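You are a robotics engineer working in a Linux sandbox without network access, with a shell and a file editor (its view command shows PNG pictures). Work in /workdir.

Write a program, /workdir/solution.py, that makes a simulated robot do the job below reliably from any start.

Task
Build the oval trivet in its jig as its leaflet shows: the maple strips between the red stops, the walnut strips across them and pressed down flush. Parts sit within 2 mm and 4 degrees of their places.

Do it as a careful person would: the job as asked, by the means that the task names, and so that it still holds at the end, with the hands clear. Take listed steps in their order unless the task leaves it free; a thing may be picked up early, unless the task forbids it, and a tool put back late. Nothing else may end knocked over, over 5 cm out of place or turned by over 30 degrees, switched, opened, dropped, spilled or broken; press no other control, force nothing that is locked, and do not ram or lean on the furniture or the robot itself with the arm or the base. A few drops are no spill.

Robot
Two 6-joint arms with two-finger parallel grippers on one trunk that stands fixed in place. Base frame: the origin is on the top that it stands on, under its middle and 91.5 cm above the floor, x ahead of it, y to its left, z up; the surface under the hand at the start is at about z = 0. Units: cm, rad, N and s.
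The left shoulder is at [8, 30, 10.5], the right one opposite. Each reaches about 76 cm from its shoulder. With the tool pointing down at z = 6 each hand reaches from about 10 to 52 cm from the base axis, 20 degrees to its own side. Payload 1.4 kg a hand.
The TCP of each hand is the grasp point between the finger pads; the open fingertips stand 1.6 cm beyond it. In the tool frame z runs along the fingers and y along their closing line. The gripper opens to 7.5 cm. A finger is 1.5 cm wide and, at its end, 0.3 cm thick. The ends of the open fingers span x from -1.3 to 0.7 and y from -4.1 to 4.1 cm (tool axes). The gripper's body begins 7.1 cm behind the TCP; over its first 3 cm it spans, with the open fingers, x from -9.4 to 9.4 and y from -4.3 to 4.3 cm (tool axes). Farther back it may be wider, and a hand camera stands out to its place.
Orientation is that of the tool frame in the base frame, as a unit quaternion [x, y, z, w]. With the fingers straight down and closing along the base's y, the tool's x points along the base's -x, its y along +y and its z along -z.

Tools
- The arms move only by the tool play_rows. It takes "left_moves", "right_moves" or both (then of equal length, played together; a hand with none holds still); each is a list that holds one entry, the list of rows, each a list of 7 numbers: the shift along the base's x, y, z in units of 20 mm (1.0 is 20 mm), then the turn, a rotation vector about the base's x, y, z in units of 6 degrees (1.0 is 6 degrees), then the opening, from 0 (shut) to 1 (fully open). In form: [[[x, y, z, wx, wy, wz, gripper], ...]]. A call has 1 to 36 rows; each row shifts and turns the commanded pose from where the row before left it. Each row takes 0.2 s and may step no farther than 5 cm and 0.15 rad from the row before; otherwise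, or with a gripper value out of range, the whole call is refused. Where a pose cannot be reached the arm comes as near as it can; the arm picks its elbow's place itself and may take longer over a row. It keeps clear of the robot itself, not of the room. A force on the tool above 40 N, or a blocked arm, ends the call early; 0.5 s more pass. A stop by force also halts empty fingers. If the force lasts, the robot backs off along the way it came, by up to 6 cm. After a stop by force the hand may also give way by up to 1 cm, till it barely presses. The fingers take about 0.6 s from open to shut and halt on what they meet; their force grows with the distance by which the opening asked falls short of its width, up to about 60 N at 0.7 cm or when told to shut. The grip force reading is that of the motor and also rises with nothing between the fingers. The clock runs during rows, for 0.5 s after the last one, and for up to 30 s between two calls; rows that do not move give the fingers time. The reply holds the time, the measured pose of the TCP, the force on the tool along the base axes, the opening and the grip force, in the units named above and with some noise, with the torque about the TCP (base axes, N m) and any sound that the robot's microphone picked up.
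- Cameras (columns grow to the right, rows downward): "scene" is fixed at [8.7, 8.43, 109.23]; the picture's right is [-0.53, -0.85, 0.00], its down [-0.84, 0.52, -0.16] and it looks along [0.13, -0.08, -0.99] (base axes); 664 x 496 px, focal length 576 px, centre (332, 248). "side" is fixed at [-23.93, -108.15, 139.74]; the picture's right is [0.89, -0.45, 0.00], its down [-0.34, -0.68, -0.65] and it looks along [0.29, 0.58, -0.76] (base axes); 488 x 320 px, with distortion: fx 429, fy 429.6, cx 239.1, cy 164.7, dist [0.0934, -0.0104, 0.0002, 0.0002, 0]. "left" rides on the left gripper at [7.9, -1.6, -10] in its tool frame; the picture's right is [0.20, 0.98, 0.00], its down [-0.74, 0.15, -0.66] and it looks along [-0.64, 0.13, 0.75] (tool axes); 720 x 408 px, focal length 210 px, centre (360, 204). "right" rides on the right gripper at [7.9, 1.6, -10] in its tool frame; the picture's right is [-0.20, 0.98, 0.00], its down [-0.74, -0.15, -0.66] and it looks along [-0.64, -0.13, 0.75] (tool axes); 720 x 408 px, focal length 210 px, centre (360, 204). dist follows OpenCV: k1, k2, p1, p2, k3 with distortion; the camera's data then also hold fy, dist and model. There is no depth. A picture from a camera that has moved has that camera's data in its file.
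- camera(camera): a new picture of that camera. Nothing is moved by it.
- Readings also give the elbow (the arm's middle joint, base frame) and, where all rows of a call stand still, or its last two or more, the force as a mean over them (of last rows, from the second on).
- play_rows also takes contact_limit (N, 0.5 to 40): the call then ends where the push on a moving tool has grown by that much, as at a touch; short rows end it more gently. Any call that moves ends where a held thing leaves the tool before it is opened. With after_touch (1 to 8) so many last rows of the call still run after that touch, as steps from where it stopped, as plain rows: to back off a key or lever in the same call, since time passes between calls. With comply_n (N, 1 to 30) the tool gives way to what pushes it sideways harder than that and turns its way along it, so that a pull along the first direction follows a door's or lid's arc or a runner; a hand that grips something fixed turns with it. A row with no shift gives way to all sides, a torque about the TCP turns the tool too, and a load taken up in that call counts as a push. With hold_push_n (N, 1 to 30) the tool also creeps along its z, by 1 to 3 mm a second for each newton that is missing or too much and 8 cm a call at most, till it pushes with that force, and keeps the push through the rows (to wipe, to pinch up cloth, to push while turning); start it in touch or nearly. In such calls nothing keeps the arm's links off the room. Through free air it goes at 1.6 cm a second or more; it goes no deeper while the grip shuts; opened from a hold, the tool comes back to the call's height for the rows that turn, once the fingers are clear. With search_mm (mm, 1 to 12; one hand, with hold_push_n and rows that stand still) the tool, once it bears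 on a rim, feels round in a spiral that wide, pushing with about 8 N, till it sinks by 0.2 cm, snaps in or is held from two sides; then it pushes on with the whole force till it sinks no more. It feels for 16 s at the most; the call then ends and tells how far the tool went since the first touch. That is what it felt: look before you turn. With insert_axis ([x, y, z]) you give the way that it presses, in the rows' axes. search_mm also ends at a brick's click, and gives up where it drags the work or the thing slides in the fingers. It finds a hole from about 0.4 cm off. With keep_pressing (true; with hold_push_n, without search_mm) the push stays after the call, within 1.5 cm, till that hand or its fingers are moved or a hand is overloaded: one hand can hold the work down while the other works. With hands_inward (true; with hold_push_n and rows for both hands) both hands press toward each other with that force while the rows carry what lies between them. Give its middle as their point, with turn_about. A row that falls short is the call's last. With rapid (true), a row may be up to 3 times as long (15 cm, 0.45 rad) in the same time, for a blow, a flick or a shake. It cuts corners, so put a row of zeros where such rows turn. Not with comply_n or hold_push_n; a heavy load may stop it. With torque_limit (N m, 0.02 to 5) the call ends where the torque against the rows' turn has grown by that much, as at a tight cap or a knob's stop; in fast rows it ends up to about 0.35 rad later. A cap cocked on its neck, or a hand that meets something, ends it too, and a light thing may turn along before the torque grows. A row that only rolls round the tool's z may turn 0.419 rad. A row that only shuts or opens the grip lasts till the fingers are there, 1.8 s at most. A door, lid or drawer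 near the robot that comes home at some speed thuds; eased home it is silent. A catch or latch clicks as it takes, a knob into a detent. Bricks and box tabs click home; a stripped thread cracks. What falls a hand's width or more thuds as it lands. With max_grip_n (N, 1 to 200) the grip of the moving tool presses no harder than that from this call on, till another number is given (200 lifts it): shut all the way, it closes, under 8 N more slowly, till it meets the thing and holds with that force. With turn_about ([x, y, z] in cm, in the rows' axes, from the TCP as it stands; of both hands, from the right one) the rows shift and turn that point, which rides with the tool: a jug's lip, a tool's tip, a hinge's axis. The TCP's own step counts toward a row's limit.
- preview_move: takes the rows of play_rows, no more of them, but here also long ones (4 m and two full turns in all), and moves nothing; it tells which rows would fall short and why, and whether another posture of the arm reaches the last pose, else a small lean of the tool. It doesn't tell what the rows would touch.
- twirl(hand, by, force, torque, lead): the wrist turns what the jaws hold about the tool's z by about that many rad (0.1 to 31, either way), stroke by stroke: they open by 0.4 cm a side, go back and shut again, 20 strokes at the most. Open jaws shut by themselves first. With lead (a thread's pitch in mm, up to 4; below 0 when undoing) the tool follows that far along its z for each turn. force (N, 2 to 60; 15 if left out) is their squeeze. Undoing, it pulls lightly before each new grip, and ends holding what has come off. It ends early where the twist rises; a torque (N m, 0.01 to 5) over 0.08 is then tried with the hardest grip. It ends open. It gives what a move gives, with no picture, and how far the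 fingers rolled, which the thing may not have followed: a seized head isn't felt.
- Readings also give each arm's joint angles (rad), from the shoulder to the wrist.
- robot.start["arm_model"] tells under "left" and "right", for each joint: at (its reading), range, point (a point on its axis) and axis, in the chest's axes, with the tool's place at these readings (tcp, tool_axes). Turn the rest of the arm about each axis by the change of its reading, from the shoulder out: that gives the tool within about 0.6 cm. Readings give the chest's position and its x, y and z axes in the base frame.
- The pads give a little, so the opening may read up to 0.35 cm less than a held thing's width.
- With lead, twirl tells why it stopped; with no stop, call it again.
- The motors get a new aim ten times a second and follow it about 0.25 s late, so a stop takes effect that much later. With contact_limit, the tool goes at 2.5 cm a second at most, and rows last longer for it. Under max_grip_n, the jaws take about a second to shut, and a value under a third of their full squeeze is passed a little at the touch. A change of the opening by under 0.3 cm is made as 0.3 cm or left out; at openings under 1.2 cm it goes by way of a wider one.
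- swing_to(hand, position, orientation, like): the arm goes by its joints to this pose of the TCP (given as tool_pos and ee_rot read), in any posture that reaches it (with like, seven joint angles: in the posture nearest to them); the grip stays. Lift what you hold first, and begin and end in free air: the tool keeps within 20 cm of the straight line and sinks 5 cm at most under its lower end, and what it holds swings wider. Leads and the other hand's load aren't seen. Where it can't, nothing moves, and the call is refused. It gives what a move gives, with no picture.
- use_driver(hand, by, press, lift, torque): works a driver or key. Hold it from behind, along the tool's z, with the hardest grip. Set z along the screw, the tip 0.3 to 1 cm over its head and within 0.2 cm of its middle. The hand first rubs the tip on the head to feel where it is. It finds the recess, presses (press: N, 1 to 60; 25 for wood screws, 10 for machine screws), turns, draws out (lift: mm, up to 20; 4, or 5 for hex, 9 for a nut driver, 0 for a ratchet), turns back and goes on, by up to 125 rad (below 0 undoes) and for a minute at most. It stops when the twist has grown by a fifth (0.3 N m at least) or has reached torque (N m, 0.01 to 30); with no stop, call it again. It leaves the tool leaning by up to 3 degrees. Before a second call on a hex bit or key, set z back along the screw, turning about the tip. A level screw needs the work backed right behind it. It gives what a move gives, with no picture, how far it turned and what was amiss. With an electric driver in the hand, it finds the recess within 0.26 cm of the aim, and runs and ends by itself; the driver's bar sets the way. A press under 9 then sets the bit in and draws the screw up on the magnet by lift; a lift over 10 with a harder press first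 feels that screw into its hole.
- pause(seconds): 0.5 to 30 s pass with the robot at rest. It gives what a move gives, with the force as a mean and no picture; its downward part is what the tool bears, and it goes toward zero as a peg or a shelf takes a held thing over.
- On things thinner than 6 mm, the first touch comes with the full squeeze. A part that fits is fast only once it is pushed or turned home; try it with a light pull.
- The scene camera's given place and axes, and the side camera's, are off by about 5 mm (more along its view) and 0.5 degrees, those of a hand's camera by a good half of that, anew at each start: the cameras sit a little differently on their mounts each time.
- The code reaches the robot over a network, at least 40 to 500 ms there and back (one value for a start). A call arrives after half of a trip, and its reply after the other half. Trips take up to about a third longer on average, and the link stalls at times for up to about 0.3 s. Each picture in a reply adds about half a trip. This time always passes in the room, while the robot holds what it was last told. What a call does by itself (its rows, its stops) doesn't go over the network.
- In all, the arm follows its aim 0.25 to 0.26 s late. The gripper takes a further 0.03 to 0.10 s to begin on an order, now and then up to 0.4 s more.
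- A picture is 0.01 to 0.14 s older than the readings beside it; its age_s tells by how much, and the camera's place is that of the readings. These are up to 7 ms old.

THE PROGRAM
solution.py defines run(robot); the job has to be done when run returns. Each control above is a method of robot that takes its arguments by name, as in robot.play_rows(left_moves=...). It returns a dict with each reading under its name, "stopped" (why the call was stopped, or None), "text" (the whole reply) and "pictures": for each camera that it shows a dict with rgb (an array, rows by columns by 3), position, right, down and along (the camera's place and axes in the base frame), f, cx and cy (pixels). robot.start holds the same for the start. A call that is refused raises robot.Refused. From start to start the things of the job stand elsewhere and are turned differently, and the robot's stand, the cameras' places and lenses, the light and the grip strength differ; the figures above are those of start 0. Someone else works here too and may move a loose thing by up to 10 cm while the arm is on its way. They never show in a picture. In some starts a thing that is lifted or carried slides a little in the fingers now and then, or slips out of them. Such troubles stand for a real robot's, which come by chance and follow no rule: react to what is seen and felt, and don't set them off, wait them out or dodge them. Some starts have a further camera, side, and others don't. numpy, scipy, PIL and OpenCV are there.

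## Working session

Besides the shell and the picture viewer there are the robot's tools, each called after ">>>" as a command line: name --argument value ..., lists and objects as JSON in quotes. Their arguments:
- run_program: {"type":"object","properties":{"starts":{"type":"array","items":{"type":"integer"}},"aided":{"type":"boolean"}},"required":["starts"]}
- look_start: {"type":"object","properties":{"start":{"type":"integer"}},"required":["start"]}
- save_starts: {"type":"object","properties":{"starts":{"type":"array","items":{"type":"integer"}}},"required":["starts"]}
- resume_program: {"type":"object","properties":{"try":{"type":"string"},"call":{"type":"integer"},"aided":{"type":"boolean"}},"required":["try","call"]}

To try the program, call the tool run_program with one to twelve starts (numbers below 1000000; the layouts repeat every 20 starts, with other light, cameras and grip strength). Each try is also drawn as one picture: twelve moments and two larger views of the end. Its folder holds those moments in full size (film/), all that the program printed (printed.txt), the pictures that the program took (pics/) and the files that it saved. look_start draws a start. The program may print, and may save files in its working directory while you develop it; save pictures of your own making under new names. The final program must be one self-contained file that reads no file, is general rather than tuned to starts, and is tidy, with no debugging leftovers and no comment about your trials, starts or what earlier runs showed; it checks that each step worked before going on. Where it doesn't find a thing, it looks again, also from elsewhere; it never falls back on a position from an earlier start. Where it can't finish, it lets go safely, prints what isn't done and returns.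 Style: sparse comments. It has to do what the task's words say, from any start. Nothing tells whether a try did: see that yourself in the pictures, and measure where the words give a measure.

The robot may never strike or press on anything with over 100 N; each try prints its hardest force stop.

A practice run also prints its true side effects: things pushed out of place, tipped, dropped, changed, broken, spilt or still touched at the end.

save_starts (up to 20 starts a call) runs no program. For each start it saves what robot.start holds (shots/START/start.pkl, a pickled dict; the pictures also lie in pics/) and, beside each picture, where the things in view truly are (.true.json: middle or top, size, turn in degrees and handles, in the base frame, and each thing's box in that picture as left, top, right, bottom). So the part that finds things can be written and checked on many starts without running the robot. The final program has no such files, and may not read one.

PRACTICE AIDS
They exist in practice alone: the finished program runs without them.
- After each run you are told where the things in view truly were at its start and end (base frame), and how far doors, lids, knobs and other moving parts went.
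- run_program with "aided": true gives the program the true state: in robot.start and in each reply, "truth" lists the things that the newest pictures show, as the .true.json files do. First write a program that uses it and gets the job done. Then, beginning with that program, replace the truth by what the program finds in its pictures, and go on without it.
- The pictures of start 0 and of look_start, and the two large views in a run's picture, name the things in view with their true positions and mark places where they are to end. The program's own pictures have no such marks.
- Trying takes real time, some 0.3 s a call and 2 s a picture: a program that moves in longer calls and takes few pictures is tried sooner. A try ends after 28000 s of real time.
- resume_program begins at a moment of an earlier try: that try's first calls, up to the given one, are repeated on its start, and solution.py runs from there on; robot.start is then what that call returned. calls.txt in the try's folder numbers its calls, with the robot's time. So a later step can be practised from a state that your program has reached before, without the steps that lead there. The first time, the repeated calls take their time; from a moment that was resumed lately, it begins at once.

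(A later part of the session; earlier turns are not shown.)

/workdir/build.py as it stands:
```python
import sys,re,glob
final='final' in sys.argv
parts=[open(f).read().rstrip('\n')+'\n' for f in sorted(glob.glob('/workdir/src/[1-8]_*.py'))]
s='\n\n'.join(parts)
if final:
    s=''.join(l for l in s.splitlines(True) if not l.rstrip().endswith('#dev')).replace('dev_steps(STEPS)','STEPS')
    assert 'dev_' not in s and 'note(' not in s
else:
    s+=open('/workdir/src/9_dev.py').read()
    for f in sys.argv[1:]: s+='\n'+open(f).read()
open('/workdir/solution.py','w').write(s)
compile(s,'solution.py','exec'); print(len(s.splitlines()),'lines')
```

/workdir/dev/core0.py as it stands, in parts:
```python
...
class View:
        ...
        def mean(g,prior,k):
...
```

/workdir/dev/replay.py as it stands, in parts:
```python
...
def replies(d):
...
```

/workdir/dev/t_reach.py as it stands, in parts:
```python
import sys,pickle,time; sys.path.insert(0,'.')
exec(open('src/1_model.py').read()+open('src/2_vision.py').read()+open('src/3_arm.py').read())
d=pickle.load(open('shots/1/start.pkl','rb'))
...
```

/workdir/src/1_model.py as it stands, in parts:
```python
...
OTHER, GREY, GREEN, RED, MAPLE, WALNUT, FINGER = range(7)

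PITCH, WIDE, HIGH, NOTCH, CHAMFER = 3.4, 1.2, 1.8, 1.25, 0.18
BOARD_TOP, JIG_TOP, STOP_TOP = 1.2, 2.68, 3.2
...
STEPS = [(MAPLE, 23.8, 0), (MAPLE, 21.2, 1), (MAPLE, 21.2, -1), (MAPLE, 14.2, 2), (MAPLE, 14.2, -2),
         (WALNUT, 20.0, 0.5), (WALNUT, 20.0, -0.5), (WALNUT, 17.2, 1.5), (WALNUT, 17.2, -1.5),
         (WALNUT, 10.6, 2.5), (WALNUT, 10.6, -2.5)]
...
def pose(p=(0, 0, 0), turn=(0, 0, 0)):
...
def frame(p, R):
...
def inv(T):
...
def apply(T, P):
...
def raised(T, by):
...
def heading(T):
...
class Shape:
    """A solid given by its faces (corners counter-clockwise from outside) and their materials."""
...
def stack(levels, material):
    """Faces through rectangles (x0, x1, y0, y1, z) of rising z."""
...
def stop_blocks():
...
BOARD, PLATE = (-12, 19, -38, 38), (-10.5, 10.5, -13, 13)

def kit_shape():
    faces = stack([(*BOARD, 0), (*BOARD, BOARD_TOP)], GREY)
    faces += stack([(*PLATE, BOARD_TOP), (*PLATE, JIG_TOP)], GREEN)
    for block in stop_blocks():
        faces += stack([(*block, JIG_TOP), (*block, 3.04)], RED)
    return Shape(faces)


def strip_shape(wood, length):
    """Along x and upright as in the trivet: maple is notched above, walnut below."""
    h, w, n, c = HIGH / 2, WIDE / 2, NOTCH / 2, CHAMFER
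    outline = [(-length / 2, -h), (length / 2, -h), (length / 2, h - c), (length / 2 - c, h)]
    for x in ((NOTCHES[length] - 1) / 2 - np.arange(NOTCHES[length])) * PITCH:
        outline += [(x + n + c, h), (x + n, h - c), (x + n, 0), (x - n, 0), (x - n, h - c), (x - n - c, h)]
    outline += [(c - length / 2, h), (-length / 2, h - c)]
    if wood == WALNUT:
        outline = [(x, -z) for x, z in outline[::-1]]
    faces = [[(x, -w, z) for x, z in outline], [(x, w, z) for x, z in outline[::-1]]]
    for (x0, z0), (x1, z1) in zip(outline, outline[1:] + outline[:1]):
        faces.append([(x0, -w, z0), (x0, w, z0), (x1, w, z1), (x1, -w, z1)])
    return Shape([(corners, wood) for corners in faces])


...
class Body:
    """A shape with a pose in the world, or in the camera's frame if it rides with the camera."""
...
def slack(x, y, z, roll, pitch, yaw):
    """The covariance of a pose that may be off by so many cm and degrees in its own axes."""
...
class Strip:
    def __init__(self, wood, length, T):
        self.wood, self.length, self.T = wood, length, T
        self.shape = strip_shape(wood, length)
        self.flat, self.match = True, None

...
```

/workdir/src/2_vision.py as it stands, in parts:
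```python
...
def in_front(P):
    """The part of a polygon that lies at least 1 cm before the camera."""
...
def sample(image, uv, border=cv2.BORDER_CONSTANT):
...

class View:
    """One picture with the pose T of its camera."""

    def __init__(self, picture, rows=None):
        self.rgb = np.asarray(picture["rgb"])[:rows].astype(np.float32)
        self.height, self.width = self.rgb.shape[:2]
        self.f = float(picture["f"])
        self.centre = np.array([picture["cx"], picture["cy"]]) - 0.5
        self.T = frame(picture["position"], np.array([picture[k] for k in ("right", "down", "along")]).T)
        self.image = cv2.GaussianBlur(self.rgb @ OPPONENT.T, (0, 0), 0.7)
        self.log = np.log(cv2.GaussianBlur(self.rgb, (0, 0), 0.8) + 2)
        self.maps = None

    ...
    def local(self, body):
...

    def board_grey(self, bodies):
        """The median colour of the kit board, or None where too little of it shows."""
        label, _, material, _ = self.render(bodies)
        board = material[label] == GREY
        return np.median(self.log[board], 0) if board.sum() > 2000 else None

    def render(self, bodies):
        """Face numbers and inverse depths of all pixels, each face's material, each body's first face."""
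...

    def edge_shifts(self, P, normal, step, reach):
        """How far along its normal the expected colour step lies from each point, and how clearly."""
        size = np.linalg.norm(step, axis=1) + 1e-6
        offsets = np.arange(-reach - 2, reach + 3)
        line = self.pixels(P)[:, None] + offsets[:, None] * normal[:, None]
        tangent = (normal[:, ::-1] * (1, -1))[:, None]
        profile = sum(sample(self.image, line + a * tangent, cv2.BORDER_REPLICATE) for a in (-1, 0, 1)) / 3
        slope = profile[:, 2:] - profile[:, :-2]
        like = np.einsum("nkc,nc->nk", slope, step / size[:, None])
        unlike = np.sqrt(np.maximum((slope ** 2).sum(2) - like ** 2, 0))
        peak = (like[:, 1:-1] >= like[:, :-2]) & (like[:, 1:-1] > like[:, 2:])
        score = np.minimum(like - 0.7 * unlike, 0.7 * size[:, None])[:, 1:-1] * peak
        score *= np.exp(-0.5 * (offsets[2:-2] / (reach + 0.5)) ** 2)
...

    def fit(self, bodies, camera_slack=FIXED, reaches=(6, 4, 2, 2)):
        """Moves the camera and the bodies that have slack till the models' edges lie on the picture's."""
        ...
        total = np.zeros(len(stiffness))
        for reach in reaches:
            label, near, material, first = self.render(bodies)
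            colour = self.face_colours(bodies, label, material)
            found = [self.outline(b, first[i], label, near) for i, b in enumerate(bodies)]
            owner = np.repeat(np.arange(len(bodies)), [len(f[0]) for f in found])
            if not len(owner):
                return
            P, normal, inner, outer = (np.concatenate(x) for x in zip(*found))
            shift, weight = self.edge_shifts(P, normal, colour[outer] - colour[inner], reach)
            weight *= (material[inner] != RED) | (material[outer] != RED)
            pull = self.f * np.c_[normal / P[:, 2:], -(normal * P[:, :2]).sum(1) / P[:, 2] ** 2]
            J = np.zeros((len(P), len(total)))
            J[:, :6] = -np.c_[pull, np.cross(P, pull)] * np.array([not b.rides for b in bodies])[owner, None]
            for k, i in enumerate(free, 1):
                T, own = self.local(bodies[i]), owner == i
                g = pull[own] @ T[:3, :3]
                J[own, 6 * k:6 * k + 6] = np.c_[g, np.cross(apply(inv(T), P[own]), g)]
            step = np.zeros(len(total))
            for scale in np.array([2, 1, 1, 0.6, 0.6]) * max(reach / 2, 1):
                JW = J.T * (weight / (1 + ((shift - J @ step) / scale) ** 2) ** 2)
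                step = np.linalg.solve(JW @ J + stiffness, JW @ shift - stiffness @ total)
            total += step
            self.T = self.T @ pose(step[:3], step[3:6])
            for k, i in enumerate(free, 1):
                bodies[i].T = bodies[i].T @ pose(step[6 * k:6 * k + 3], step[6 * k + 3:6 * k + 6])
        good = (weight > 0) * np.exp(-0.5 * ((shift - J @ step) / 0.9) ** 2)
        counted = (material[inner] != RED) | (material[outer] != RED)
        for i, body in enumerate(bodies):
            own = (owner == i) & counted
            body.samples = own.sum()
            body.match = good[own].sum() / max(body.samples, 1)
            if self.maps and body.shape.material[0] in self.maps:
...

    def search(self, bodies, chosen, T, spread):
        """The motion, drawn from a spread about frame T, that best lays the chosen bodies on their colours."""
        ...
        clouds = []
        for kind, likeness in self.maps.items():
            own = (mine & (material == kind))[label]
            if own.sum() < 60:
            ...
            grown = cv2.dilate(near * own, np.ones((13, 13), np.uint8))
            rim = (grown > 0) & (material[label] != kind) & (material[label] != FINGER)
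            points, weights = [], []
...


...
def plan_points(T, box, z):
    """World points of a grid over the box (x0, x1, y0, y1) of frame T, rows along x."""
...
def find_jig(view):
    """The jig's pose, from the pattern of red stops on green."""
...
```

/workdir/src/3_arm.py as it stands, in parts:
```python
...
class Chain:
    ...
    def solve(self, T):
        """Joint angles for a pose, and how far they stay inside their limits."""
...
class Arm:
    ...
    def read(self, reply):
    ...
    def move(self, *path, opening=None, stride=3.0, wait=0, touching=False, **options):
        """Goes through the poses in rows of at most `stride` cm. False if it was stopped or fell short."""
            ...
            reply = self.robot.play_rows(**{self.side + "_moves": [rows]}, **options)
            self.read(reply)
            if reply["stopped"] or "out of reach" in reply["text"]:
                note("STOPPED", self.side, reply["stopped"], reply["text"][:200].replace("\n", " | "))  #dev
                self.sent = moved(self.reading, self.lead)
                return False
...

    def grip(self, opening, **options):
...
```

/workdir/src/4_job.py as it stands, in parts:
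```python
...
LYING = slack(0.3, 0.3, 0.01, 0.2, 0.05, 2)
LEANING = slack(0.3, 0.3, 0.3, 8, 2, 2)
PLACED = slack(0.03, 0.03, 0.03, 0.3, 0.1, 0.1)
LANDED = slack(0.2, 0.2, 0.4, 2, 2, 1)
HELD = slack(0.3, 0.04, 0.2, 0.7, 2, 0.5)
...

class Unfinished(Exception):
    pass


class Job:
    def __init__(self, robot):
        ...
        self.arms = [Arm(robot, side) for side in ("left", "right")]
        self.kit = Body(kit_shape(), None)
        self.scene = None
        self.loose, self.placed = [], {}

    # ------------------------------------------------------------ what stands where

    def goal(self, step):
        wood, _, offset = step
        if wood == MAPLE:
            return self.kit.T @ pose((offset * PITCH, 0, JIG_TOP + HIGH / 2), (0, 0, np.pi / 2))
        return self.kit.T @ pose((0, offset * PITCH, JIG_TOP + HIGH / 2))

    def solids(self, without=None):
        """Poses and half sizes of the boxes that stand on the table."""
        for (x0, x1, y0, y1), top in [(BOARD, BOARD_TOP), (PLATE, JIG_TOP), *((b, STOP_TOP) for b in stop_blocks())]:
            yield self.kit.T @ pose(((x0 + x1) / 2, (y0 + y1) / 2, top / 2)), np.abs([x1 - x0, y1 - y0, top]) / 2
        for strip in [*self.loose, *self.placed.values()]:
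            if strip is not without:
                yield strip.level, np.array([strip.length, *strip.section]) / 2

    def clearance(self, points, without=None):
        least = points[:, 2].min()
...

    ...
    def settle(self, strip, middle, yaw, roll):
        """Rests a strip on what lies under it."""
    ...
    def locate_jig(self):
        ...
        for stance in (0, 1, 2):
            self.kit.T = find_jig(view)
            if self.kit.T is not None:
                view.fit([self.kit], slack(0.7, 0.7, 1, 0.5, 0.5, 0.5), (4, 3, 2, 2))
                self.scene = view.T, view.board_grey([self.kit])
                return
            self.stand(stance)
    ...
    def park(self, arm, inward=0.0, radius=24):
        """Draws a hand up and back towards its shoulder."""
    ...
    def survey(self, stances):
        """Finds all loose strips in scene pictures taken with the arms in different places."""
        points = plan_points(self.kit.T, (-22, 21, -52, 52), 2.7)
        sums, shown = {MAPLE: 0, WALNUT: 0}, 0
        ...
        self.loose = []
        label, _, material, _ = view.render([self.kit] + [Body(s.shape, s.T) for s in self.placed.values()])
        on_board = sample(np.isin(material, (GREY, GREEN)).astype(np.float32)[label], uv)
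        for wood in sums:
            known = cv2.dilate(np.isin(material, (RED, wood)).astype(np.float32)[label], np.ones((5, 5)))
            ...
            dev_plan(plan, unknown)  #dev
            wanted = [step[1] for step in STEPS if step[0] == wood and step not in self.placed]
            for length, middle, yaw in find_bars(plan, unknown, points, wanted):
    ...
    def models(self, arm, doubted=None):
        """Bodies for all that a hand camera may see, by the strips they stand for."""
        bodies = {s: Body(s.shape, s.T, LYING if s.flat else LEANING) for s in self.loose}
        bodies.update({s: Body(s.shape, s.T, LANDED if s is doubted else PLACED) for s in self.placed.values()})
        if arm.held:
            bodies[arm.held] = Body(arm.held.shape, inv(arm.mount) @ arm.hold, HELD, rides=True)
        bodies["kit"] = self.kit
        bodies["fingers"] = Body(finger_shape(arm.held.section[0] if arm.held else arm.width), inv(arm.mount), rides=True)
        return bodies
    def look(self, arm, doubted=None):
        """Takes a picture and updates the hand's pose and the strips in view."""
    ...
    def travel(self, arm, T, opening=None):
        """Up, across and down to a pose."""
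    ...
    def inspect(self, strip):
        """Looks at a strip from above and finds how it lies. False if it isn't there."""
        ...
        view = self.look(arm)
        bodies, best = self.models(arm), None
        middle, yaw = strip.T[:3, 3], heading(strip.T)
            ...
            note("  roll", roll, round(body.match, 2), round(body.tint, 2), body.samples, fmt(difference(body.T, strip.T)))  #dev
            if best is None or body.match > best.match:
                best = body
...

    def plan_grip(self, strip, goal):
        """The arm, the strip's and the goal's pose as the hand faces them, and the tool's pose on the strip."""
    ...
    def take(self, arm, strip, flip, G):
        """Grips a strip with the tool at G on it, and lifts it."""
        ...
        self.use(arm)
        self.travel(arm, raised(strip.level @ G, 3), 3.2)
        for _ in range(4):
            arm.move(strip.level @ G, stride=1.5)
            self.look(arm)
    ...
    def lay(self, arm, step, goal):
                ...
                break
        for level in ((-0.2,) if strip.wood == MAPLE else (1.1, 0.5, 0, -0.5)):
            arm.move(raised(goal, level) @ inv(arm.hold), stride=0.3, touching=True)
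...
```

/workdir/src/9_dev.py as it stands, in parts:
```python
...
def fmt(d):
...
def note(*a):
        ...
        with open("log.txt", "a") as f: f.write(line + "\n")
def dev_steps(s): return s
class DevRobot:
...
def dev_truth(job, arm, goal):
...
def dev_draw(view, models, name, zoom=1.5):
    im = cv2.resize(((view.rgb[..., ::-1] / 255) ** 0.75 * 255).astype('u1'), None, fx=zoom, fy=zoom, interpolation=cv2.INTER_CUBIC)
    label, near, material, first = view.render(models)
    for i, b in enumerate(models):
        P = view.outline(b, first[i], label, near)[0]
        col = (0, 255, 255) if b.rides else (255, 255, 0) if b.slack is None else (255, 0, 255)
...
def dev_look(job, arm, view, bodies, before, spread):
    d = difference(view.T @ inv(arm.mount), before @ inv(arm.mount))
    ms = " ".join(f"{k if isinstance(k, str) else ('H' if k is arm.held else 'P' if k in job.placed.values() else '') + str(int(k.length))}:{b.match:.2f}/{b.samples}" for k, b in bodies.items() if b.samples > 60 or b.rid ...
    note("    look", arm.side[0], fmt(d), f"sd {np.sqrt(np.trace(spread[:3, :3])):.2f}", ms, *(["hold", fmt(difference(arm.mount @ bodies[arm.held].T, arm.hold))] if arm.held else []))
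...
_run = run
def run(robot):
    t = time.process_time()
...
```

```bash
cd /workdir; python3 - <<'E'
s=open('src/1_model.py').read()
s=s.replace("3.4, 1.2, 1.8, 1.25, 0.18","3.4, 1.2, 1.8, 1.24, 0.12")
a=s.index("def kit_shape():"); b=s.index("def strip_shape")
s=s[:a]+'''def place(step):
    """Where a step's strip belongs in the jig's frame."""
    wood, _, offset = step
    if wood == MAPLE:
        return pose((offset * PITCH, 0, JIG_TOP + HIGH / 2), (0, 0, np.pi / 2))
    return pose((0, offset * PITCH, JIG_TOP + HIGH / 2))


def jig_shape(done=()):
    faces = stack([(*PLATE, BOARD_TOP), (*PLATE, JIG_TOP)], GREEN)
    for block in stop_blocks():
        faces += stack([(*block, JIG_TOP), (*block, 3.04)], RED)
    for step in done:
        faces += [(apply(place(step), corners), wood) for corners, wood in strip_faces(*step[:2])]
    return Shape(faces)


'''+s[b:]
s=s.replace("def strip_shape(wood, length):","def strip_faces(wood, length):").replace("    return Shape([(corners, wood) for corners in faces])","    return [(corners, wood) for corners in faces]")
s=s.replace("self.shape = strip_shape(wood, length)","self.shape = Shape(strip_faces(wood, length))")
open('src/1_model.py','w').write(s)

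s=open('src/2_vision.py').read()
a=s.index("    def board_grey"); b=s.index("    def edge_shifts")
s=s[:a]+'''    def board_grey(self, bodies):
        """The median colour of the kit board, or None where too little of it shows."""
        drawing = Drawing(self, bodies)
        board = drawing.material[drawing.label] == GREY
        return np.median(self.log[board], 0) if board.sum() > 2000 else None

'''+s[b:]
a=s.index("        for reach in reaches:"); b=s.index("    def search")
s=s[:a]+'''        for reach in reaches:
            drawing = Drawing(self, bodies)
            P, normal, inner, outer = (np.concatenate(x) for x in zip(*map(drawing.outline, range(len(bodies)))))
            if not len(P):
                return
            owner, colour = drawing.owner[inner], drawing.colours()
            shift, weight = self.edge_shifts(P, normal, colour[outer] - colour[inner], reach)
            pull = self.f * np.c_[normal / P[:, 2:], -(normal * P[:, :2]).sum(1) / P[:, 2] ** 2]
            J = np.zeros((len(P), len(total)))
            J[:, :6] = -np.c_[pull, np.cross(P, pull)] * np.array([not b.rides for b in bodies])[owner, None]
            for k, i in enumerate(free, 1):
                T, own = self.local(bodies[i]), owner == i
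                g = pull[own] @ T[:3, :3]
                J[own, 6 * k:6 * k + 6] = np.c_[g, np.cross(apply(inv(T), P[own]), g)]
            step = np.zeros(len(total))
            for scale in np.array([2, 1, 1, 0.6, 0.6]) * max(reach / 2, 1):
                JW = J.T * (weight / (1 + ((shift - J @ step) / scale) ** 2) ** 2)
                step = np.linalg.solve(JW @ J + stiffness, JW @ shift - stiffness @ total)
            total += step
            self.T = self.T @ pose(step[:3], step[3:6])
            for k, i in enumerate(free, 1):
                bodies[i].T = bodies[i].T @ pose(step[6 * k:6 * k + 3], step[6 * k + 3:6 * k + 6])
        good = (weight > 0) * np.exp(-0.5 * ((shift - J @ step) / (0.7 + 0.02 * self.f / P[:, 2])) ** 2)
        for i, body in enumerate(bodies):
            body.samples = int((owner == i).sum())
            body.match = float(good[owner == i].sum() / max(body.samples, 1))
            if body.shape.material[0] in self.maps:
                shown = (drawing.owner == i)[drawing.label]
                body.tint = float(self.maps[body.shape.material[0]][shown].sum() / max(shown.sum(), 1))

'''+s[b:]
s=s.replace("self.maps = None","self.maps = {}")
s=s.replace('''        label, near, material, first = self.render(bodies)
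        mine = np.repeat([False] + [b in chosen for b in bodies], np.diff([0] + first))
        clouds = []
''','''        drawing = Drawing(self, bodies)
        material, near = drawing.material[drawing.label], drawing.near
        mine = np.isin(drawing.owner, [bodies.index(b) for b in chosen])[drawing.label]
        clouds = []
''').replace("own = (mine & (material == kind))[label]","own = mine & (material == kind)").replace("(material[label] != kind) & (material[label] != FINGER)","(material != kind) & (material != FINGER)")
s=s.replace("class View:",'''class Drawing:
    """The bodies as a view would show them: a face number and an inverse depth for each pixel."""

    def __init__(self, view, bodies):
        self.view, self.bodies = view, bodies
        self.label = np.zeros((view.height, view.width), np.int32)
        self.near = np.zeros(self.label.shape, np.float32)
        self.material = np.concatenate([[OTHER]] + [b.shape.material for b in bodies])
        self.normal = np.vstack([np.zeros(3)] + [b.shape.normal @ view.local(b)[:3, :3].T for b in bodies])
        self.owner = np.repeat(np.arange(-1, len(bodies)), [1] + [len(b.shape.normal) for b in bodies])
        U = ((np.arange(view.width) - view.centre[0]) / view.f).astype(np.float32)
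        V = ((np.arange(view.height) - view.centre[1]) / view.f).astype(np.float32)[:, None]
        for i, body in enumerate(bodies):
            faces, cuts = np.flatnonzero(self.owner == i), body.shape.cuts
            corners = apply(view.local(body), body.shape.start)
            plane = (self.normal[faces] * corners[cuts[:-1]]).sum(1)
            for k in np.flatnonzero(plane < -1e-3):
                P = corners[cuts[k]:cuts[k + 1]]
                P = in_front(P) if P[:, 2].min() < 1 else P
                if len(P) < 3:
                    continue
                uv = view.pixels(P)
                x0, y0 = np.maximum(uv.min(0), 0).astype(int)
                x1, y1 = np.minimum(uv.max(0) + 2, (view.width, view.height)).astype(int)
                if x1 <= x0 or y1 <= y0:
                    continue
                inside = np.zeros((y1 - y0, x1 - x0), np.uint8)
                cv2.fillPoly(inside, [np.round((uv - (x0, y0)) * 16).astype(np.int32)], 1, shift=4)
                a, b, c = (self.normal[faces[k]] / plane[k]).astype(np.float32)
                z = np.minimum(a * U[x0:x1] + b * V[y0:y1] + c, np.float32(1 / P[:, 2].min()))
                hit = (inside > 0) & (z > self.near[y0:y1, x0:x1])
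                self.near[y0:y1, x0:x1][hit] = z[hit]
                self.label[y0:y1, x0:x1][hit] = faces[k]

    def colours(self):
        """For each face, the picture's mean colour on all faces of its material and direction."""
        alike = np.unique(np.c_[self.material, np.round(self.normal * 4)], axis=0, return_inverse=True)[1].ravel()
        faces, pixels = self.label[::2, ::2].ravel(), self.view.image[::2, ::2].reshape(-1, 3)
        sums = np.stack([np.bincount(faces, pixels[:, c], len(alike)) for c in range(3)], 1)
        counts = np.bincount(faces, minlength=len(alike))
        colour = 0
        for group, weight in ((self.material, 1e-3), (alike, 3)):
            same = (group[:, None] == group).astype(float)
            colour = (same @ sums + weight * colour) / (same @ counts + weight)[:, None]
        return colour

    def outline(self, i):
        """Points on a body's visible edges, with the edges' normals and the faces on both sides."""
        view, shape = self.view, self.bodies[i].shape
        face = np.flatnonzero(self.owner == i)[shape.face]
        A, B = (apply(view.local(self.bodies[i]), P) for P in (shape.start, shape.end))
        edge = np.flatnonzero(((self.normal[face] * A).sum(1) < 0) & (np.maximum(A[:, 2], B[:, 2]) > 2))
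        span = np.linalg.norm(A[edge] - B[edge], axis=1) * view.f / np.maximum((A + B)[edge, 2] / 2, 10)
        count = np.ceil(span / 4).astype(int)
        t = (np.arange(count.sum()) - np.repeat(np.cumsum(count) - count, count) + 0.5) / np.repeat(count, count)
        edge = np.repeat(edge, count)
        along = B[edge] - A[edge]
        P = A[edge] + t[:, None] * along
        uv = view.pixels(P)
        tangent = (view.pixels(P + 1e-3 * along) - uv) * 1e3
        span = np.linalg.norm(tangent, axis=1) + 1e-9
        normal = np.c_[-tangent[:, 1], tangent[:, 0]] / span[:, None]
        ok = (P[:, 2] > 2) & (uv > 4).all(1) & (uv < (view.width - 5, view.height - 5)).all(1)
        ok &= span * np.minimum(t, 1 - t) > 1.5
        face, P, uv, normal = face[edge][ok], P[ok], uv[ok], normal[ok]
        inside, outside = (tuple(np.round(uv + d * normal).astype(int).T[::-1]) for d in (-1.6, 1.8))
        beyond = self.label[outside]
        ok = (self.label[inside] == face) & (self.near[outside] * P[:, 2] < 1.02)
        faint = ((self.normal[face] * self.normal[beyond]).sum(1) > 0.6) | np.isin(self.material[face], (RED, FINGER))
        ok &= (self.material[face] != self.material[beyond]) | ~faint
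        return P[ok], normal[ok], face[ok], beyond[ok]


class View:''')
open('src/2_vision.py','w').write(s)

s=open('src/9_dev.py').read()
s=s.replace("    label, near, material, first = view.render(models)\n","    D = Drawing(view, models)\n").replace("P = view.outline(b, first[i], label, near)[0]","P = D.outline(i)[0]").replace("job.kit","job.jig")
s=s.replace("('H' if k is arm.held else 'P' if k in job.placed.values() else '')","('H' if k is arm.held else '')")
open('src/9_dev.py','w').write(s)
E
python3 - <<'E'
import sys; sys.path.insert(0,'/workdir')
from dev.replay import replies
for n,(name,r) in enumerate(replies('/workdir/runs/006_start2')):
    if n in (15,27): print(n,r['stopped'],'\n',[l for l in r['text'].split('\n') if not l.startswith(('left_','right_'))])
    if n==16: print(str(r['truth'])[:400])
E
```

```text
15 None 
 ['t: 27.0', 'left hand out of reach, approached as far as the arm can: row 9 (row 9: joint 4 at its end (1 is at the shoulder); short by 0.7 cm and 0.122 rad)', "left joints allow a turn about the tool's z of: [3.665, -0.524]", 'chest position: [-0.0, -0.01, 10.51]', 'chest axes: [[1.0, 0.0, 0.0001], [0.0, 1.0, 0.0], [-0.0001, 0.0, 1.0]]']
[{'name': 'short notched maple strip', 'centre': [28.8, 16.0, 2.1], 'size': [14.2, 1.2, 1.8], 'yaw': 0.0, 'tilt': 0, 'foot_top_z': [1.2, 3.0]}, {'name': 'medium notched maple strip', 'centre': [36.0, 24.8, 2.1], 'size': [21.2, 1.2, 1.8], 'yaw': 0.0, 'tilt': 0, 'foot_top_z': [1.2, 3.0]}, {'name': 'long notched maple strip', 'centre': [35.7, 3.6, 8.5], 'size': [23.8, 1.2, 1.8], 'yaw': -19.0, 'tilt':
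27 stopped in row 3 (left hand): the force on the tool passed its limit at 42 N (the readings are from after the stop); the commanded pose is now the measured one 
 ['t: 36.7', 'left hand out of reach, approached as far as the arm can: row 2 (row 2: joint 4 at its end (1 is at the shoulder); short by 0.3 cm and 0.035 rad)', "left joints allow a turn about the tool's z of: [0.0, 0.0]", 'chest position: [-0.0, -0.01, 10.51]', 'chest axes: [[1.0, 0.0, 0.0], [0.0, 1.0, 0.0], [0.0, 0.0, 1.0]]', 'stops so far: 1, the hardest at 42 N', 'stopped in row 3 (left hand): the force on the tool passed its limit at 42 N (the readings are from after the stop); the commanded pose is now the measured one']
```

```bash
cd /workdir; python3 - <<'E'
s=open('src/4_job.py').read()
s=s.replace("PLACED = slack(0.03, 0.03, 0.03, 0.3, 0.1, 0.1)\n","")
s=s.replace('''        self.kit = Body(kit_shape(), None)
        self.scene = None
        self.loose, self.placed = [], {}
''','''        self.board = Body(Shape(stack([(*BOARD, 0), (*BOARD, BOARD_TOP)], GREY)), None, slack(0.04, 0.04, *[0.001] * 3, 0.05))
        self.jig = Body(jig_shape(), None, slack(0.1, 0.1, *[0.001] * 3, 0.2))
        self.scene = None
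        self.loose, self.done = [], []
''')
a=s.index("    def goal(self, step):"); b=s.index("    def clearance")
s=s[:a]+'''    def goal(self, step):
        return self.jig.T @ place(step)

    def solids(self, without=None):
        """Poses and half sizes of the boxes that stand on the table."""
        blocks = [(self.board, BOARD, BOARD_TOP), (self.jig, PLATE, JIG_TOP)]
        for body, (x0, x1, y0, y1), top in blocks + [(self.jig, block, STOP_TOP) for block in stop_blocks()]:
            yield body.T @ pose(((x0 + x1) / 2, (y0 + y1) / 2, top / 2)), np.abs([x1 - x0, y1 - y0, top]) / 2
        for step in self.done:
            yield self.goal(step), np.array([step[1], WIDE, HIGH]) / 2
        for strip in self.loose:
            if strip is not without:
                yield strip.level, np.array([strip.length, *strip.section]) / 2

'''+s[b:]
s=s.replace('''            self.kit.T = find_jig(view)
            if self.kit.T is not None:
                view.fit([self.kit], slack(0.7, 0.7, 1, 0.5, 0.5, 0.5), (4, 3, 2, 2))
                self.scene = view.T, view.board_grey([self.kit])
''','''            self.jig.T = self.board.T = find_jig(view)
            if self.jig.T is not None:
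                view.fit([self.jig, self.board], slack(0.7, 0.7, 1, 0.5, 0.5, 0.5), (4, 3, 2, 2))
                self.scene = view.T, view.board_grey([self.jig, self.board])
''')
s=s.replace("plan_points(self.kit.T,","plan_points(self.board.T,")
s=s.replace('''        label, _, material, _ = view.render([self.kit] + [Body(s.shape, s.T) for s in self.placed.values()])
        on_board = sample(np.isin(material, (GREY, GREEN)).astype(np.float32)[label], uv)
''','''        drawing = Drawing(view, [self.jig, self.board])
        label, material = drawing.label, drawing.material
        on_board = sample((label > 0).astype(np.float32), uv)
''')
s=s.replace("step not in self.placed","step not in self.done")
s=s.replace('''        bodies = {s: Body(s.shape, s.T, LYING if s.flat else LEANING) for s in self.loose}
        bodies.update({s: Body(s.shape, s.T, LANDED if s is doubted else PLACED) for s in self.placed.values()})
''','''        bodies = {s: Body(s.shape, s.T, LANDED if s is doubted else LYING if s.flat else LEANING) for s in self.loose}
''')
s=s.replace('''        bodies["kit"] = self.kit\n''','''        bodies["board"], bodies["jig"] = self.board, self.jig\n''')
s=s.replace("self.kit.","self.jig.")
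s=s.replace('''            if best is None or body.match > best.match:''','''            if best is None or (body.match - 0.4) * body.samples > (best.match - 0.4) * best.samples:''')
s=s.replace('''        self.travel(arm, raised(strip.level @ G, 3), 3.2)
        for _ in range(4):
''','''        self.travel(arm, raised(strip.level @ G, 2.2), 3.2)
        self.look(arm)
        if strip.match < 0.45:
            raise Setback("the strip has moved")
        for _ in range(4):
''')
s=s.replace('''class Unfinished(Exception):
    pass
''','''class Setback(Exception):
    pass


class Unfinished(Exception):
    pass
''')
a=s.index("        for level in ((-0.2,)"); b=s.index("def run(robot)")
s=s[:a]+'''        for level in ((-0.2,) if strip.wood == MAPLE else (1.1, 0.6, 0.1, -0.4, -0.9)):
            arm.move(raised(goal, level) @ inv(arm.hold), stride=0.3, touching=True)
            self.look(arm)
            miss = self.miss(arm.T @ arm.hold, goal, strip.length)
            note("  down", level, miss.round(2), "lag", fmt(arm.lag), arm.force, dev_truth(self, arm, goal))  #dev
            if miss[3:].max() < 0.15:
                break
        strip.T = arm.T @ arm.hold
        arm.move(arm.T, touching=True)
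        arm.grip(2.4)
        arm.held = None
        self.loose.append(strip)
        arm.move(raised(arm.T, 4), stride=1.5)
        self.look(arm, strip)
        note("  left at", self.miss(strip.T, goal, strip.length).round(2), dev_truth(self, arm, goal))  #dev
        self.loose.remove(strip)
        self.done.append(step)
        self.jig.shape = jig_shape(self.done)

    def run(self):
        self.locate_jig()
        self.survey((None, 0))
        for step in dev_steps(STEPS):
            for attempt in range(3):
                note("STEP", step)  #dev
                try:
                    strip = min((s for s in self.loose if (s.wood, s.length) == step[:2]),
                                key=lambda s: np.linalg.norm(s.T[:2, 3] - self.goal(step)[:2, 3]))
                    if not self.inspect(strip):
                        raise Setback("not seen")
                    if strip.roll:
                        raise Unfinished("rolled")
                    arm, flip, goal, G = self.plan_grip(strip, self.goal(step))
                    self.take(arm, strip, flip, G)
                    self.lay(arm, step, goal)
                    break
                except Setback as problem:
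                    note("SETBACK", problem)  #dev
                    self.survey((1, 0))
        for arm in self.arms:
            self.park(arm)


'''+s[b:]
open('src/4_job.py','w').write(s)
s=open('src/3_arm.py').read()
s=s.replace('''reply["text"][:200].replace("\\n", " | "))  #dev''','''[l for l in reply["text"].split("\\n") if "reach" in l or "sound" in l])  #dev''')
s=s.replace('''            self.read(reply)
            if reply''','''            self.read(reply)
            dev_sound(reply)  #dev
            if reply''')
open('src/3_arm.py','w').write(s)
s=open('src/9_dev.py').read()
s=s.replace("def dev_steps(s)",'''def dev_sound(reply):
    for l in reply["text"].split("\\n"):
        if not l.startswith(("t:", "left", "right", "chest", "stop", "truth")): note("TEXT", l[:150])
def dev_steps(s)''')
open('src/9_dev.py','w').write(s)
E
echo "def dev_steps(s): return s[:7]" > dev/x_two.py; python3 build.py dev/x_two.py; python3 dev/replay.py runs/006_start2 12 | cut -c1-220
```

```text
1083 lines
  4 survey kit [ 33.46 -10.99] 0 21.2:[ 3.5 34.7  2.1]@0 21.2:[ 4.5 21.7  2.1]@0 23.8:[ 3.5 17.2  2.1]@0 14.2:[ 8.3 30.5  2.1]@0 14.2:[-3.5 26.   2.1]@0 20.0:[  5.1 -21.5   2.1]@0 20.0:[  3.6 -34.8   2.1]@0 17.2:[  6.6 -
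  4 STEP (4, 23.8, 0)
  7 fingers left [0.84, 0.84, 0.83, 0.84, 0.84] [0.10 0.00 -0.06 | 0.1 -0.0 -0.1]
  7     look l [2.02 1.20 -1.04 | 5.5 3.0 -2.2] sd 2.55 21:0.89/192 23:0.64/240 17:0.88/67 10:0.83/63 board:0.80/194 jig:0.80/355 fingers:0.91/106
  9     look l [-0.03 -0.24 -0.05 | -0.1 0.1 -0.2] sd 0.76 21:0.85/208 21:0.75/193 23:0.79/179 14:0.79/61 14:0.85/231 board:0.81/230 jig:0.71/357 fingers:0.84/109
  9   roll 0 0.78 0.91 179 [-0.00 -0.00 0.00 | 0.0 0.0 0.0]
  9   roll 1 0.27 0.67 183 [0.02 -0.00 0.44 | 0.0 -0.4 -0.0]
  9   roll 2 0.83 0.88 155 [-0.05 -0.02 0.00 | 0.0 -0.0 -0.0]
  9   roll 3 0.42 0.68 217 [-0.04 0.15 0.51 | -0.0 0.1 -0.5]
  9 grip left 0.0 20
end of replay 11 play_rows camera
```

```bash
cd /workdir; python3 - <<'E'
s=open('src/2_vision.py').read()
s=s.replace('''    def outline(self, i):''','''    def misfit(self, region):
        """How much of the picture's variance in a region the faces' colours leave unexplained."""
        return ((self.view.image[region] - self.colours(region)[self.label[region]]) ** 2).sum(1).mean()

    def outline(self, i):''')
s=s.replace("    def colours(self):","    def colours(self, region=np.s_[::2, ::2]):")
s=s.replace("faces, pixels = self.label[::2, ::2].ravel(), self.view.image[::2, ::2].reshape(-1, 3)","faces, pixels = self.label[region].ravel(), self.view.image[region].reshape(-1, 3)")
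open('src/2_vision.py','w').write(s)
s=open('src/4_job.py').read()
a=s.index("        bodies, best = self.models(arm), None"); b=s.index("    def plan_grip")
s=s[:a]+'''        return self.identify(arm, view, strip)

    def identify(self, arm, view, strip):
        """Tries a strip's model on each of its four sides and keeps what explains the picture best."""
        others = [Body(b.shape, b.T, rides=b.rides) for key, b in self.models(arm).items() if key is not strip]
        middle, yaw, tries = strip.T[:3, 3], heading(strip.T), []
        for roll in range(4):
            self.settle(strip, middle, yaw, roll)
            body = Body(strip.shape, strip.T, LYING if strip.flat else LEANING)
            body.T = view.search([body] + others, [body], strip.level, slack(0.7, 0.5, 0.01, 0.1, 0.1, 2)) @ body.T
            view.fit([body] + others, reaches=(4, 3, 2, 2))
            tries.append((body, Drawing(view, [body] + others), strip.flat))
        region = np.any([drawing.owner[drawing.label] == 0 for _, drawing, _ in tries], 0)
        region = cv2.dilate(region.astype(np.uint8), np.ones((3, 3))) > 0
        if region.sum() < 200:
            return False
        scores = [body.match - 0.5 * np.log(drawing.misfit(region)) for body, drawing, _ in tries]
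        note("  rolls", *(f"{b.match:.2f}/{b.samples}/{b.tint:.2f}/{d.misfit(region):.0f}={x - max(scores):.2f}" for (b, d, _), x in zip(tries, scores)))  #dev
        body, _, strip.flat = tries[np.argmax(scores)]
        strip.T = body.T
        return body.match > 0.5

'''+s[b:]
open('src/4_job.py','w').write(s)
E
python3 build.py dev/x_two.py; python3 dev/replay.py runs/006_start2 9 | cut -c1-220 | tail -4
```

```text
1095 lines
  9     look l [-0.03 -0.24 -0.05 | -0.1 0.1 -0.2] sd 0.76 21:0.85/208 21:0.75/193 23:0.79/179 14:0.79/61 14:0.85/231 board:0.81/230 jig:0.71/357 fingers:0.84/109
  9   rolls 0.78/179/0.91/166=0.00 0.27/183/0.67/512=-1.08 0.83/155/0.88/255=-0.16 0.42/217/0.68/453=-0.86
  9 grip left 0.0 20
end of replay 10 play_rows play_rows
```

>>> run_program --starts '[2]' --aided true

```text
start 2: the program ran to its end; ended at 237 s after 211 calls; force stops 0; side effects: none; picture: runs/007_start2/film.png
truly, at the start (base frame, cm): short notched maple strip middle [28.8, 16.0, 2.1], turned 0.0 degrees; medium notched maple strip middle [36.0, 24.8, 2.1], turned 0.0 degrees; long notched maple strip middle [36.0, 7.2, 2.1], turned 0.0 degrees; medium notched maple strip middle [37.0, 11.6, 2.1], turned 0.0 degrees; short notched maple strip middle [41.0, 20.4, 2.1], turned 0.0 degrees; short notched walnut strip middle [28.5, -36.0, 2.1], turned 0.0 degrees; medium notched walnut strip middle [34.0, -27.2, 2.1], turned 0.0 degrees; long notched walnut strip middle [36.0, -44.8, 2.1], turned 0.0 degrees; long notched walnut strip middle [37.5, -31.6, 2.1], turned 0.0 degrees; medium notched walnut strip middle [39.0, -40.4, 2.1], turned 0.0 degrees; short notched walnut strip middle [43.0, -36.0, 2.1], turned 0.0 degrees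; trivet leaflet middle [63.3, -30.9, 13.3], turned -92.0 degrees; grey kit board middle [36.0, -10.0, 0.6], turned -90.0 degrees; trivet jig middle [32.5, -10.0, 2.2], turned -90.0 degrees; featherboard leaflet middle [63.1, 14.0, 13.3], turned -90.0 degrees; ear defenders middle [58.0, -61.6, 4.1], turned -90.0 degrees
truly, at the end (base frame, cm): short notched maple strip middle [39.3, -10.0, 3.5], turned -90.0 degrees; medium notched maple strip middle [29.1, -10.0, 3.5], turned -90.0 degrees; long notched maple strip middle [32.5, -10.0, 3.5], turned -90.0 degrees; medium notched maple strip middle [35.9, -10.0, 3.5], turned -90.0 degrees; short notched maple strip middle [25.7, -10.0, 3.5], turned -90.0 degrees; short notched walnut strip middle [28.5, -36.0, 2.1], turned 0.0 degrees; medium notched walnut strip middle [34.0, -27.2, 2.1], turned 0.0 degrees; long notched walnut strip middle [32.5, -11.7, 3.5], turned 0.0 degrees; long notched walnut strip middle [32.5, -8.3, 3.5], turned 0.0 degrees; medium notched walnut strip middle [39.0, -40.4, 2.1], turned 0.0 degrees; short notched walnut strip middle [43.0, -36.0, 2.1], turned 0.0 degrees; trivet jig middle [32.5, -10.0, 2.2], turned -90.0 degrees; grey kit board middle [36.0, -10.0, 0.6], turned -90.0 degrees; trivet leaflet middle [63.3, -30.9, 13.3], turned -92.0 degrees; featherboard leaflet middle [63.1, 14.0, 13.3], turned -90.0 degrees; ear defenders middle [58.0, -61.6, 4.1], turned -90.0 degrees
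```

```bash
cd /workdir; grep -v "look" runs/007_start2/log.txt | cut -c1-200
```

```text
  4 survey kit [ 33.46 -10.99] 0 21.2:[ 3.5 34.7  2.1]@0 21.2:[ 4.5 21.7  2.1]@0 23.8:[ 3.5 17.2  2.1]@0 14.2:[ 8.3 30.5  2.1]@0 14.2:[-3.5 26.   2.1]@0 20.0:[  5.1 -21.5   2.1]@0 20.0:[  3.6 -34.8   
  4 STEP (4, 23.8, 0)
  7 fingers left [0.83, 0.83, 0.84, 0.85, 0.83] [0.09 0.01 -0.04 | 0.0 -0.0 -0.0]
  9   rolls 0.78/173/0.91/156=0.00 0.38/159/0.70/468=-0.95 0.78/172/0.89/249=-0.23 0.41/190/0.68/458=-0.91
  9 grip left 0.0 20
 13   take error [0.11 -0.07 -0.03 | -0.2 -0.1 0.1] 0.7929352234571273
 14   width 1.11 lag [-0.04 -0.06 0.07 | -0.3 -0.1 -0.1]
 19   hover miss [-0.16  0.02 -0.08  0.11  0.04] TRUE [0.   0.11 1.02] yaw -90.0 tilt 0
 21   hover miss [-0.08 -0.07 -0.05  0.   -0.09] TRUE [-0.1   0.01  0.82] yaw -90.0 tilt 1
 23   hover miss [ 0.02 -0.04  0.03 -0.1  -0.12] TRUE [-0.01 -0.07  0.72] yaw -90.0 tilt 0
 25   down -0.2 [-0.1  -0.15 -0.05  0.2   0.11] lag [0.05 -0.09 -0.22 | -0.2 -0.2 -0.2] [0.3 0.3 0.3] TRUE [-0.09  0.06  0.02] yaw -90.0 tilt 1
 29   left at [-0.15 -0.05 -0.04  0.11  0.07] TRUE [-0.01  0.04 -0.08] yaw -90.0 tilt 0
 29 STEP (4, 21.2, 1)
 31   rolls 0.82/168/0.94/160=0.00 0.28/175/0.71/442=-1.04 0.83/142/0.90/233=-0.18 0.47/178/0.71/417=-0.83
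 31 grip left 0.0 20
 35   take error [-0.00 -0.05 0.04 | -0.0 0.2 0.4] 0.7062991957096156
 36   width 1.11 lag [0.07 -0.03 0.08 | -0.2 0.0 0.4]
 41   hover miss [-0.28 -0.01  0.02  0.26  0.04] TRUE [-0.    0.2   1.02] yaw -90.0 tilt 1
 43   hover miss [ 0.04  0.13  0.12 -0.21 -0.26] TRUE [ 0.13 -0.08  0.62] yaw -90.0 tilt 0
 45   hover miss [ 0.05  0.08  0.03 -0.19 -0.23] TRUE [ 0.04 -0.08  0.62] yaw -90.0 tilt 0
 47   hover miss [ 0.01  0.   -0.05  0.13  0.17] TRUE [-0.06 -0.08  1.02] yaw -90.0 tilt 0
 49   down -0.2 [-0.02 -0.01 -0.02 -0.01  0.53] lag [0.09 -0.03 -0.37 | 0.3 0.1 0.1] [ 2.1 -2.   4.7] TRUE [ 0.04 -0.05  0.12] yaw -90.0 tilt 1
 53   left at [-0.16 -0.04 -0.11  0.03  0.04] TRUE [-0.03  0.05 -0.08] yaw -90.0 tilt 0
 53 STEP (4, 21.2, -1)
 55   rolls 0.80/163/0.93/121=0.00 0.31/162/0.73/350=-1.02 0.84/163/0.90/180=-0.16 0.36/190/0.71/341=-0.96
 55 grip left 0.0 20
 59   take error [0.04 0.07 -0.08 | 0.1 -0.5 0.3] 0.7608962305172188
 60   width 1.11 lag [-0.01 -0.09 0.06 | -0.1 0.0 0.2]
 65   hover miss [-0.18 -0.04 -0.23 -0.11 -0.29] TRUE [-0.16  0.08  0.62] yaw -91.0 tilt 1
 67   hover miss [-0.14 -0.08 -0.08 -0.07 -0.14] TRUE [-0.07  0.06  0.72] yaw -90.0 tilt 0
 69   hover miss [ 0.06  0.04  0.03 -0.05  0.08] TRUE [ 0.03 -0.14  0.82] yaw -90.0 tilt 0
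 71   down -0.2 [ 0.05 -0.01  0.02  0.06  0.48] lag [0.05 0.02 -0.38 | 0.5 -0.1 -0.0] [-1.6  2.7  0.7] TRUE [ 0.02 -0.06  0.12] yaw -90.0 tilt 1
 75   left at [-0.14 -0.01  0.08  0.09  0.06] TRUE [ 0.02  0.04 -0.08] yaw -90.0 tilt 0
 75 STEP (4, 14.2, 2)
 77   rolls 0.82/144/0.94/174=0.00 0.28/147/0.72/556=-1.11 0.83/120/0.90/256=-0.18 0.53/152/0.73/531=-0.85
 77 grip left 0.0 20
 79 SETBACK the strip has moved
 85 survey kit [ 33.49 -11.01] 0 14.2:[ 8.5 30.5  2.1]@0 14.2:[-3.7 20.2  2.1]@2 20.0:[  3.5 -34.7   2.1]@0 20.0:[  5.  -21.5   2.1]@0 17.2:[  6.5 -30.2   2.1]@0 17.2:[  1.5 -17.    2.1]@0 10.6:[ 10.5
 85 STEP (4, 14.2, 2)
 88   rolls 0.77/148/0.93/200=0.00 0.26/151/0.67/639=-1.09 0.81/131/0.90/283=-0.13 0.55/157/0.71/546=-0.72
 88 grip left 0.0 20
 92   take error [-0.14 0.16 0.01 | 0.0 0.0 0.1] 0.7055997995068631
 93   width 1.11 lag [-0.02 -0.01 0.06 | -0.1 -0.1 -0.0]
 98   hover miss [-0.53 -0.47 -0.58  0.09 -0.35] TRUE [-0.3   0.18  1.12] yaw -90.0 tilt 1
100   hover miss [0.43 0.26 0.21 0.25 0.55] TRUE [ 0.19 -0.4   1.32] yaw -90.0 tilt 1
102   hover miss [-0.01 -0.15 -0.11 -0.08  0.05] TRUE [-0.12 -0.01  0.82] yaw -90.0 tilt 0
104   hover miss [0.35 0.15 0.17 0.31 0.53] TRUE [ 0.1  -0.29  1.32] yaw -90.0 tilt 1
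106   hover miss [-0.15 -0.19 -0.13 -0.2  -0.28] TRUE [-0.12  0.09  0.62] yaw -90.0 tilt 0
108   hover miss [-0.1  -0.03 -0.05  0.01 -0.01] TRUE [-0.03  0.12  0.82] yaw -90.0 tilt 0
110   down -0.2 [-0.22 -0.02  0.01  0.32  0.41] lag [0.09 -0.09 -0.38 | 0.3 -0.1 0.1] [-2.6  3.9  0.3] TRUE [-0.03  0.1   0.22] yaw -90.0 tilt 0
114   left at [-0.29 -0.15 -0.12  0.29  0.36] TRUE [ 0.01  0.14 -0.08] yaw -90.0 tilt 0
114 STEP (4, 14.2, -2)
116   rolls 0.78/152/0.95/124=0.00 0.26/153/0.70/473=-1.19 0.74/131/0.89/189=-0.26 0.50/154/0.72/410=-0.88
116 grip left 0.0 20
120   take error [0.01 0.09 0.01 | 0.1 -0.2 0.1] 0.7651979019691992
121   width 1.11 lag [0.05 -0.04 0.10 | -0.1 -0.0 -0.0]
126   hover miss [-0.15  0.08  0.03  0.19  0.25] TRUE [0.07 0.17 1.12] yaw -90.0 tilt 0
128   hover miss [-0.12  0.11  0.06 -0.07 -0.11] TRUE [0.07 0.14 0.72] yaw -90.0 tilt 1
130   hover miss [0.12 0.18 0.1  0.01 0.1 ] TRUE [ 0.18 -0.05  0.92] yaw -90.0 tilt 0
132   hover miss [-0.18 -0.07 -0.09 -0.2  -0.26] TRUE [-0.12  0.15  0.62] yaw -90.0 tilt 1
134   hover miss [ 0.08 -0.03 -0.04 -0.06  0.04] TRUE [-0.02 -0.03  0.82] yaw -90.0 tilt 0
136   hover miss [ 0.11 -0.01 -0.02  0.09  0.17] TRUE [-0.02 -0.01  1.02] yaw -90.0 tilt 0
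138   down -0.2 [-0.05 -0.03 -0.02  0.15  0.08] lag [0.09 0.02 -0.24 | -0.2 0.2 0.1] [ 1.3 -1.   0.6] TRUE [-0.02  0.08  0.02] yaw -90.0 tilt 1
142   left at [-0.17 -0.06 -0.02  0.17  0.08] TRUE [-0.03  0.12 -0.08] yaw -90.0 tilt 0
142 STEP (5, 20.0, 0.5)
145 fingers right [0.84, 0.84, 0.83, 0.8, 0.83] [0.20 -0.21 -0.02 | 0.1 -0.0 -0.0]
147   rolls 0.71/136/0.93/36=0.00 0.19/149/0.73/82=-0.93 0.45/151/0.94/40=-0.31 0.16/170/0.70/89=-1.00
147 grip right -1.7 20
151   take error [0.01 0.04 0.04 | -0.2 0.0 -0.0] 0.5851349984726822
152   width 1.11 lag [0.14 0.01 0.14 | -0.3 -0.0 -0.3]
157   hover miss [-0.   -0.2  -0.18  0.04  0.03] TRUE [-0.05 -1.66 -0.08] yaw -90.0 tilt 0
159   hover miss [-0.1  -0.09 -0.07  0.02 -0.01] TRUE [-0.05 -1.68 -0.08] yaw -90.0 tilt 0
161   hover miss [-0.07  0.01  0.04  0.   -0.05] TRUE [-0.04 -1.7  -0.08] yaw -90.0 tilt 0
163   hover miss [-0.06  0.03  0.05  0.05 -0.06] TRUE [-0.04 -1.72 -0.08] yaw -90.0 tilt 0
165   down 1.1 [-0.    0.03 -0.01  1.27  1.32] lag [0.01 -0.02 -0.18 | -0.1 0.1 0.2] [ 0.5 -0.1  0.6] TRUE [-0.05 -0.02  1.32] yaw 0.0 tilt 0
167   down 0.6 [ 0.   -0.01  0.01  0.61  0.84] lag [0.06 -0.01 -0.14 | -0.1 0.1 0.1] [0.4 0.1 2.4] TRUE [-0.06 -0.    0.72] yaw 0.0 tilt 0
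169   down 0.1 [ 0.03 -0.01  0.02  0.53  0.89] lag [-0.00 0.03 -0.44 | -0.2 0.5 0.0] [-1.  -1.5 13.7] TRUE [-0.05  0.    0.72] yaw 0.0 tilt 0
171   down -0.4 [ 0.05 -0.01  0.04  0.49  0.87] lag [0.05 -0.02 -0.91 | -0.0 0.8 -0.2] [-1.8 -1.  23.5] TRUE [0.05 0.   0.62] yaw 0.0 tilt 0
173   down -0.9 [-0.17 -0.13  0.11  0.28  0.4 ] lag [0.05 0.19 -1.11 | 0.3 0.5 0.0] [-4.1 -4.3 30.3] TRUE [0.04 0.01 0.62] yaw 0.0 tilt 0
177   left at [-0.21 -0.05  0.04  0.09  0.01] TRUE [-0.05 -0.02 -0.08] yaw 0.0 tilt 0
177 STEP (5, 20.0, -0.5)
179   rolls 0.71/129/0.92/48=0.00 0.30/166/0.69/100=-0.78 0.42/137/0.94/48=-0.30 0.13/164/0.68/120=-1.04
179 grip right -1.7 20
183   take error [-0.06 -0.05 0.03 | -0.1 -0.1 -0.2] 0.6521016639588985
184   width 1.11 lag [0.00 -0.05 0.04 | -0.1 0.1 -0.1]
189   hover miss [-0.02 -0.09 -0.22  0.08  0.11] TRUE [-0.01  1.76 -0.08] yaw -90.0 tilt 0
191   hover miss [-0.1  -0.03 -0.15 -0.08 -0.1 ] TRUE [-0.02  1.77 -0.08] yaw -90.0 tilt 0
193   hover miss [-0.06  0.   -0.11 -0.08 -0.05] TRUE [-0.01  1.77 -0.08] yaw -90.0 tilt 0
195   hover miss [-0.02  0.    0.01 -0.07 -0.  ] TRUE [-0.01  1.76 -0.08] yaw -90.0 tilt 0
197   down 1.1 [0.03 0.04 0.09 1.2  1.39] lag [-0.01 -0.07 -0.14 | -0.1 0.4 -0.1] [-1.  -0.7  0.3] TRUE [-0.02  0.07  1.32] yaw 0.0 tilt 0
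199   down 0.6 [0.03 0.04 0.1  0.64 1.02] lag [-0.02 -0.06 -0.22 | -0.2 0.6 -0.1] [-0.2 -0.2  0.7] TRUE [-0.01  0.06  0.82] yaw 0.0 tilt 0
201   down 0.1 [ 0.06 -0.    0.09  0.47  0.72] lag [-0.08 0.06 -0.35 | 0.0 0.5 -0.0] [-0.5  0.8  7.7] TRUE [-0.    0.02  0.52] yaw 0.0 tilt 0
203   down -0.4 [0.08 0.03 0.14 0.43 0.74] lag [-0.03 -0.06 -0.83 | 0.1 0.6 -0.4] [-3.6 -2.2 19.9] TRUE [0.   0.04 0.52] yaw 0.0 tilt 0
205   down -0.9 [-0.01 -0.2  -0.07  0.02  0.33] lag [0.10 0.10 -0.98 | -0.2 0.3 -0.3] [-3.9 -1.7 27.3] TRUE [0.33 0.17 0.52] yaw 0.0 tilt 1
209   left at [-0.05  0.1   0.05  0.36 -0.08] TRUE [-0.01  0.07 -0.08] yaw 0.0 tilt 0
211 cpu 36
```

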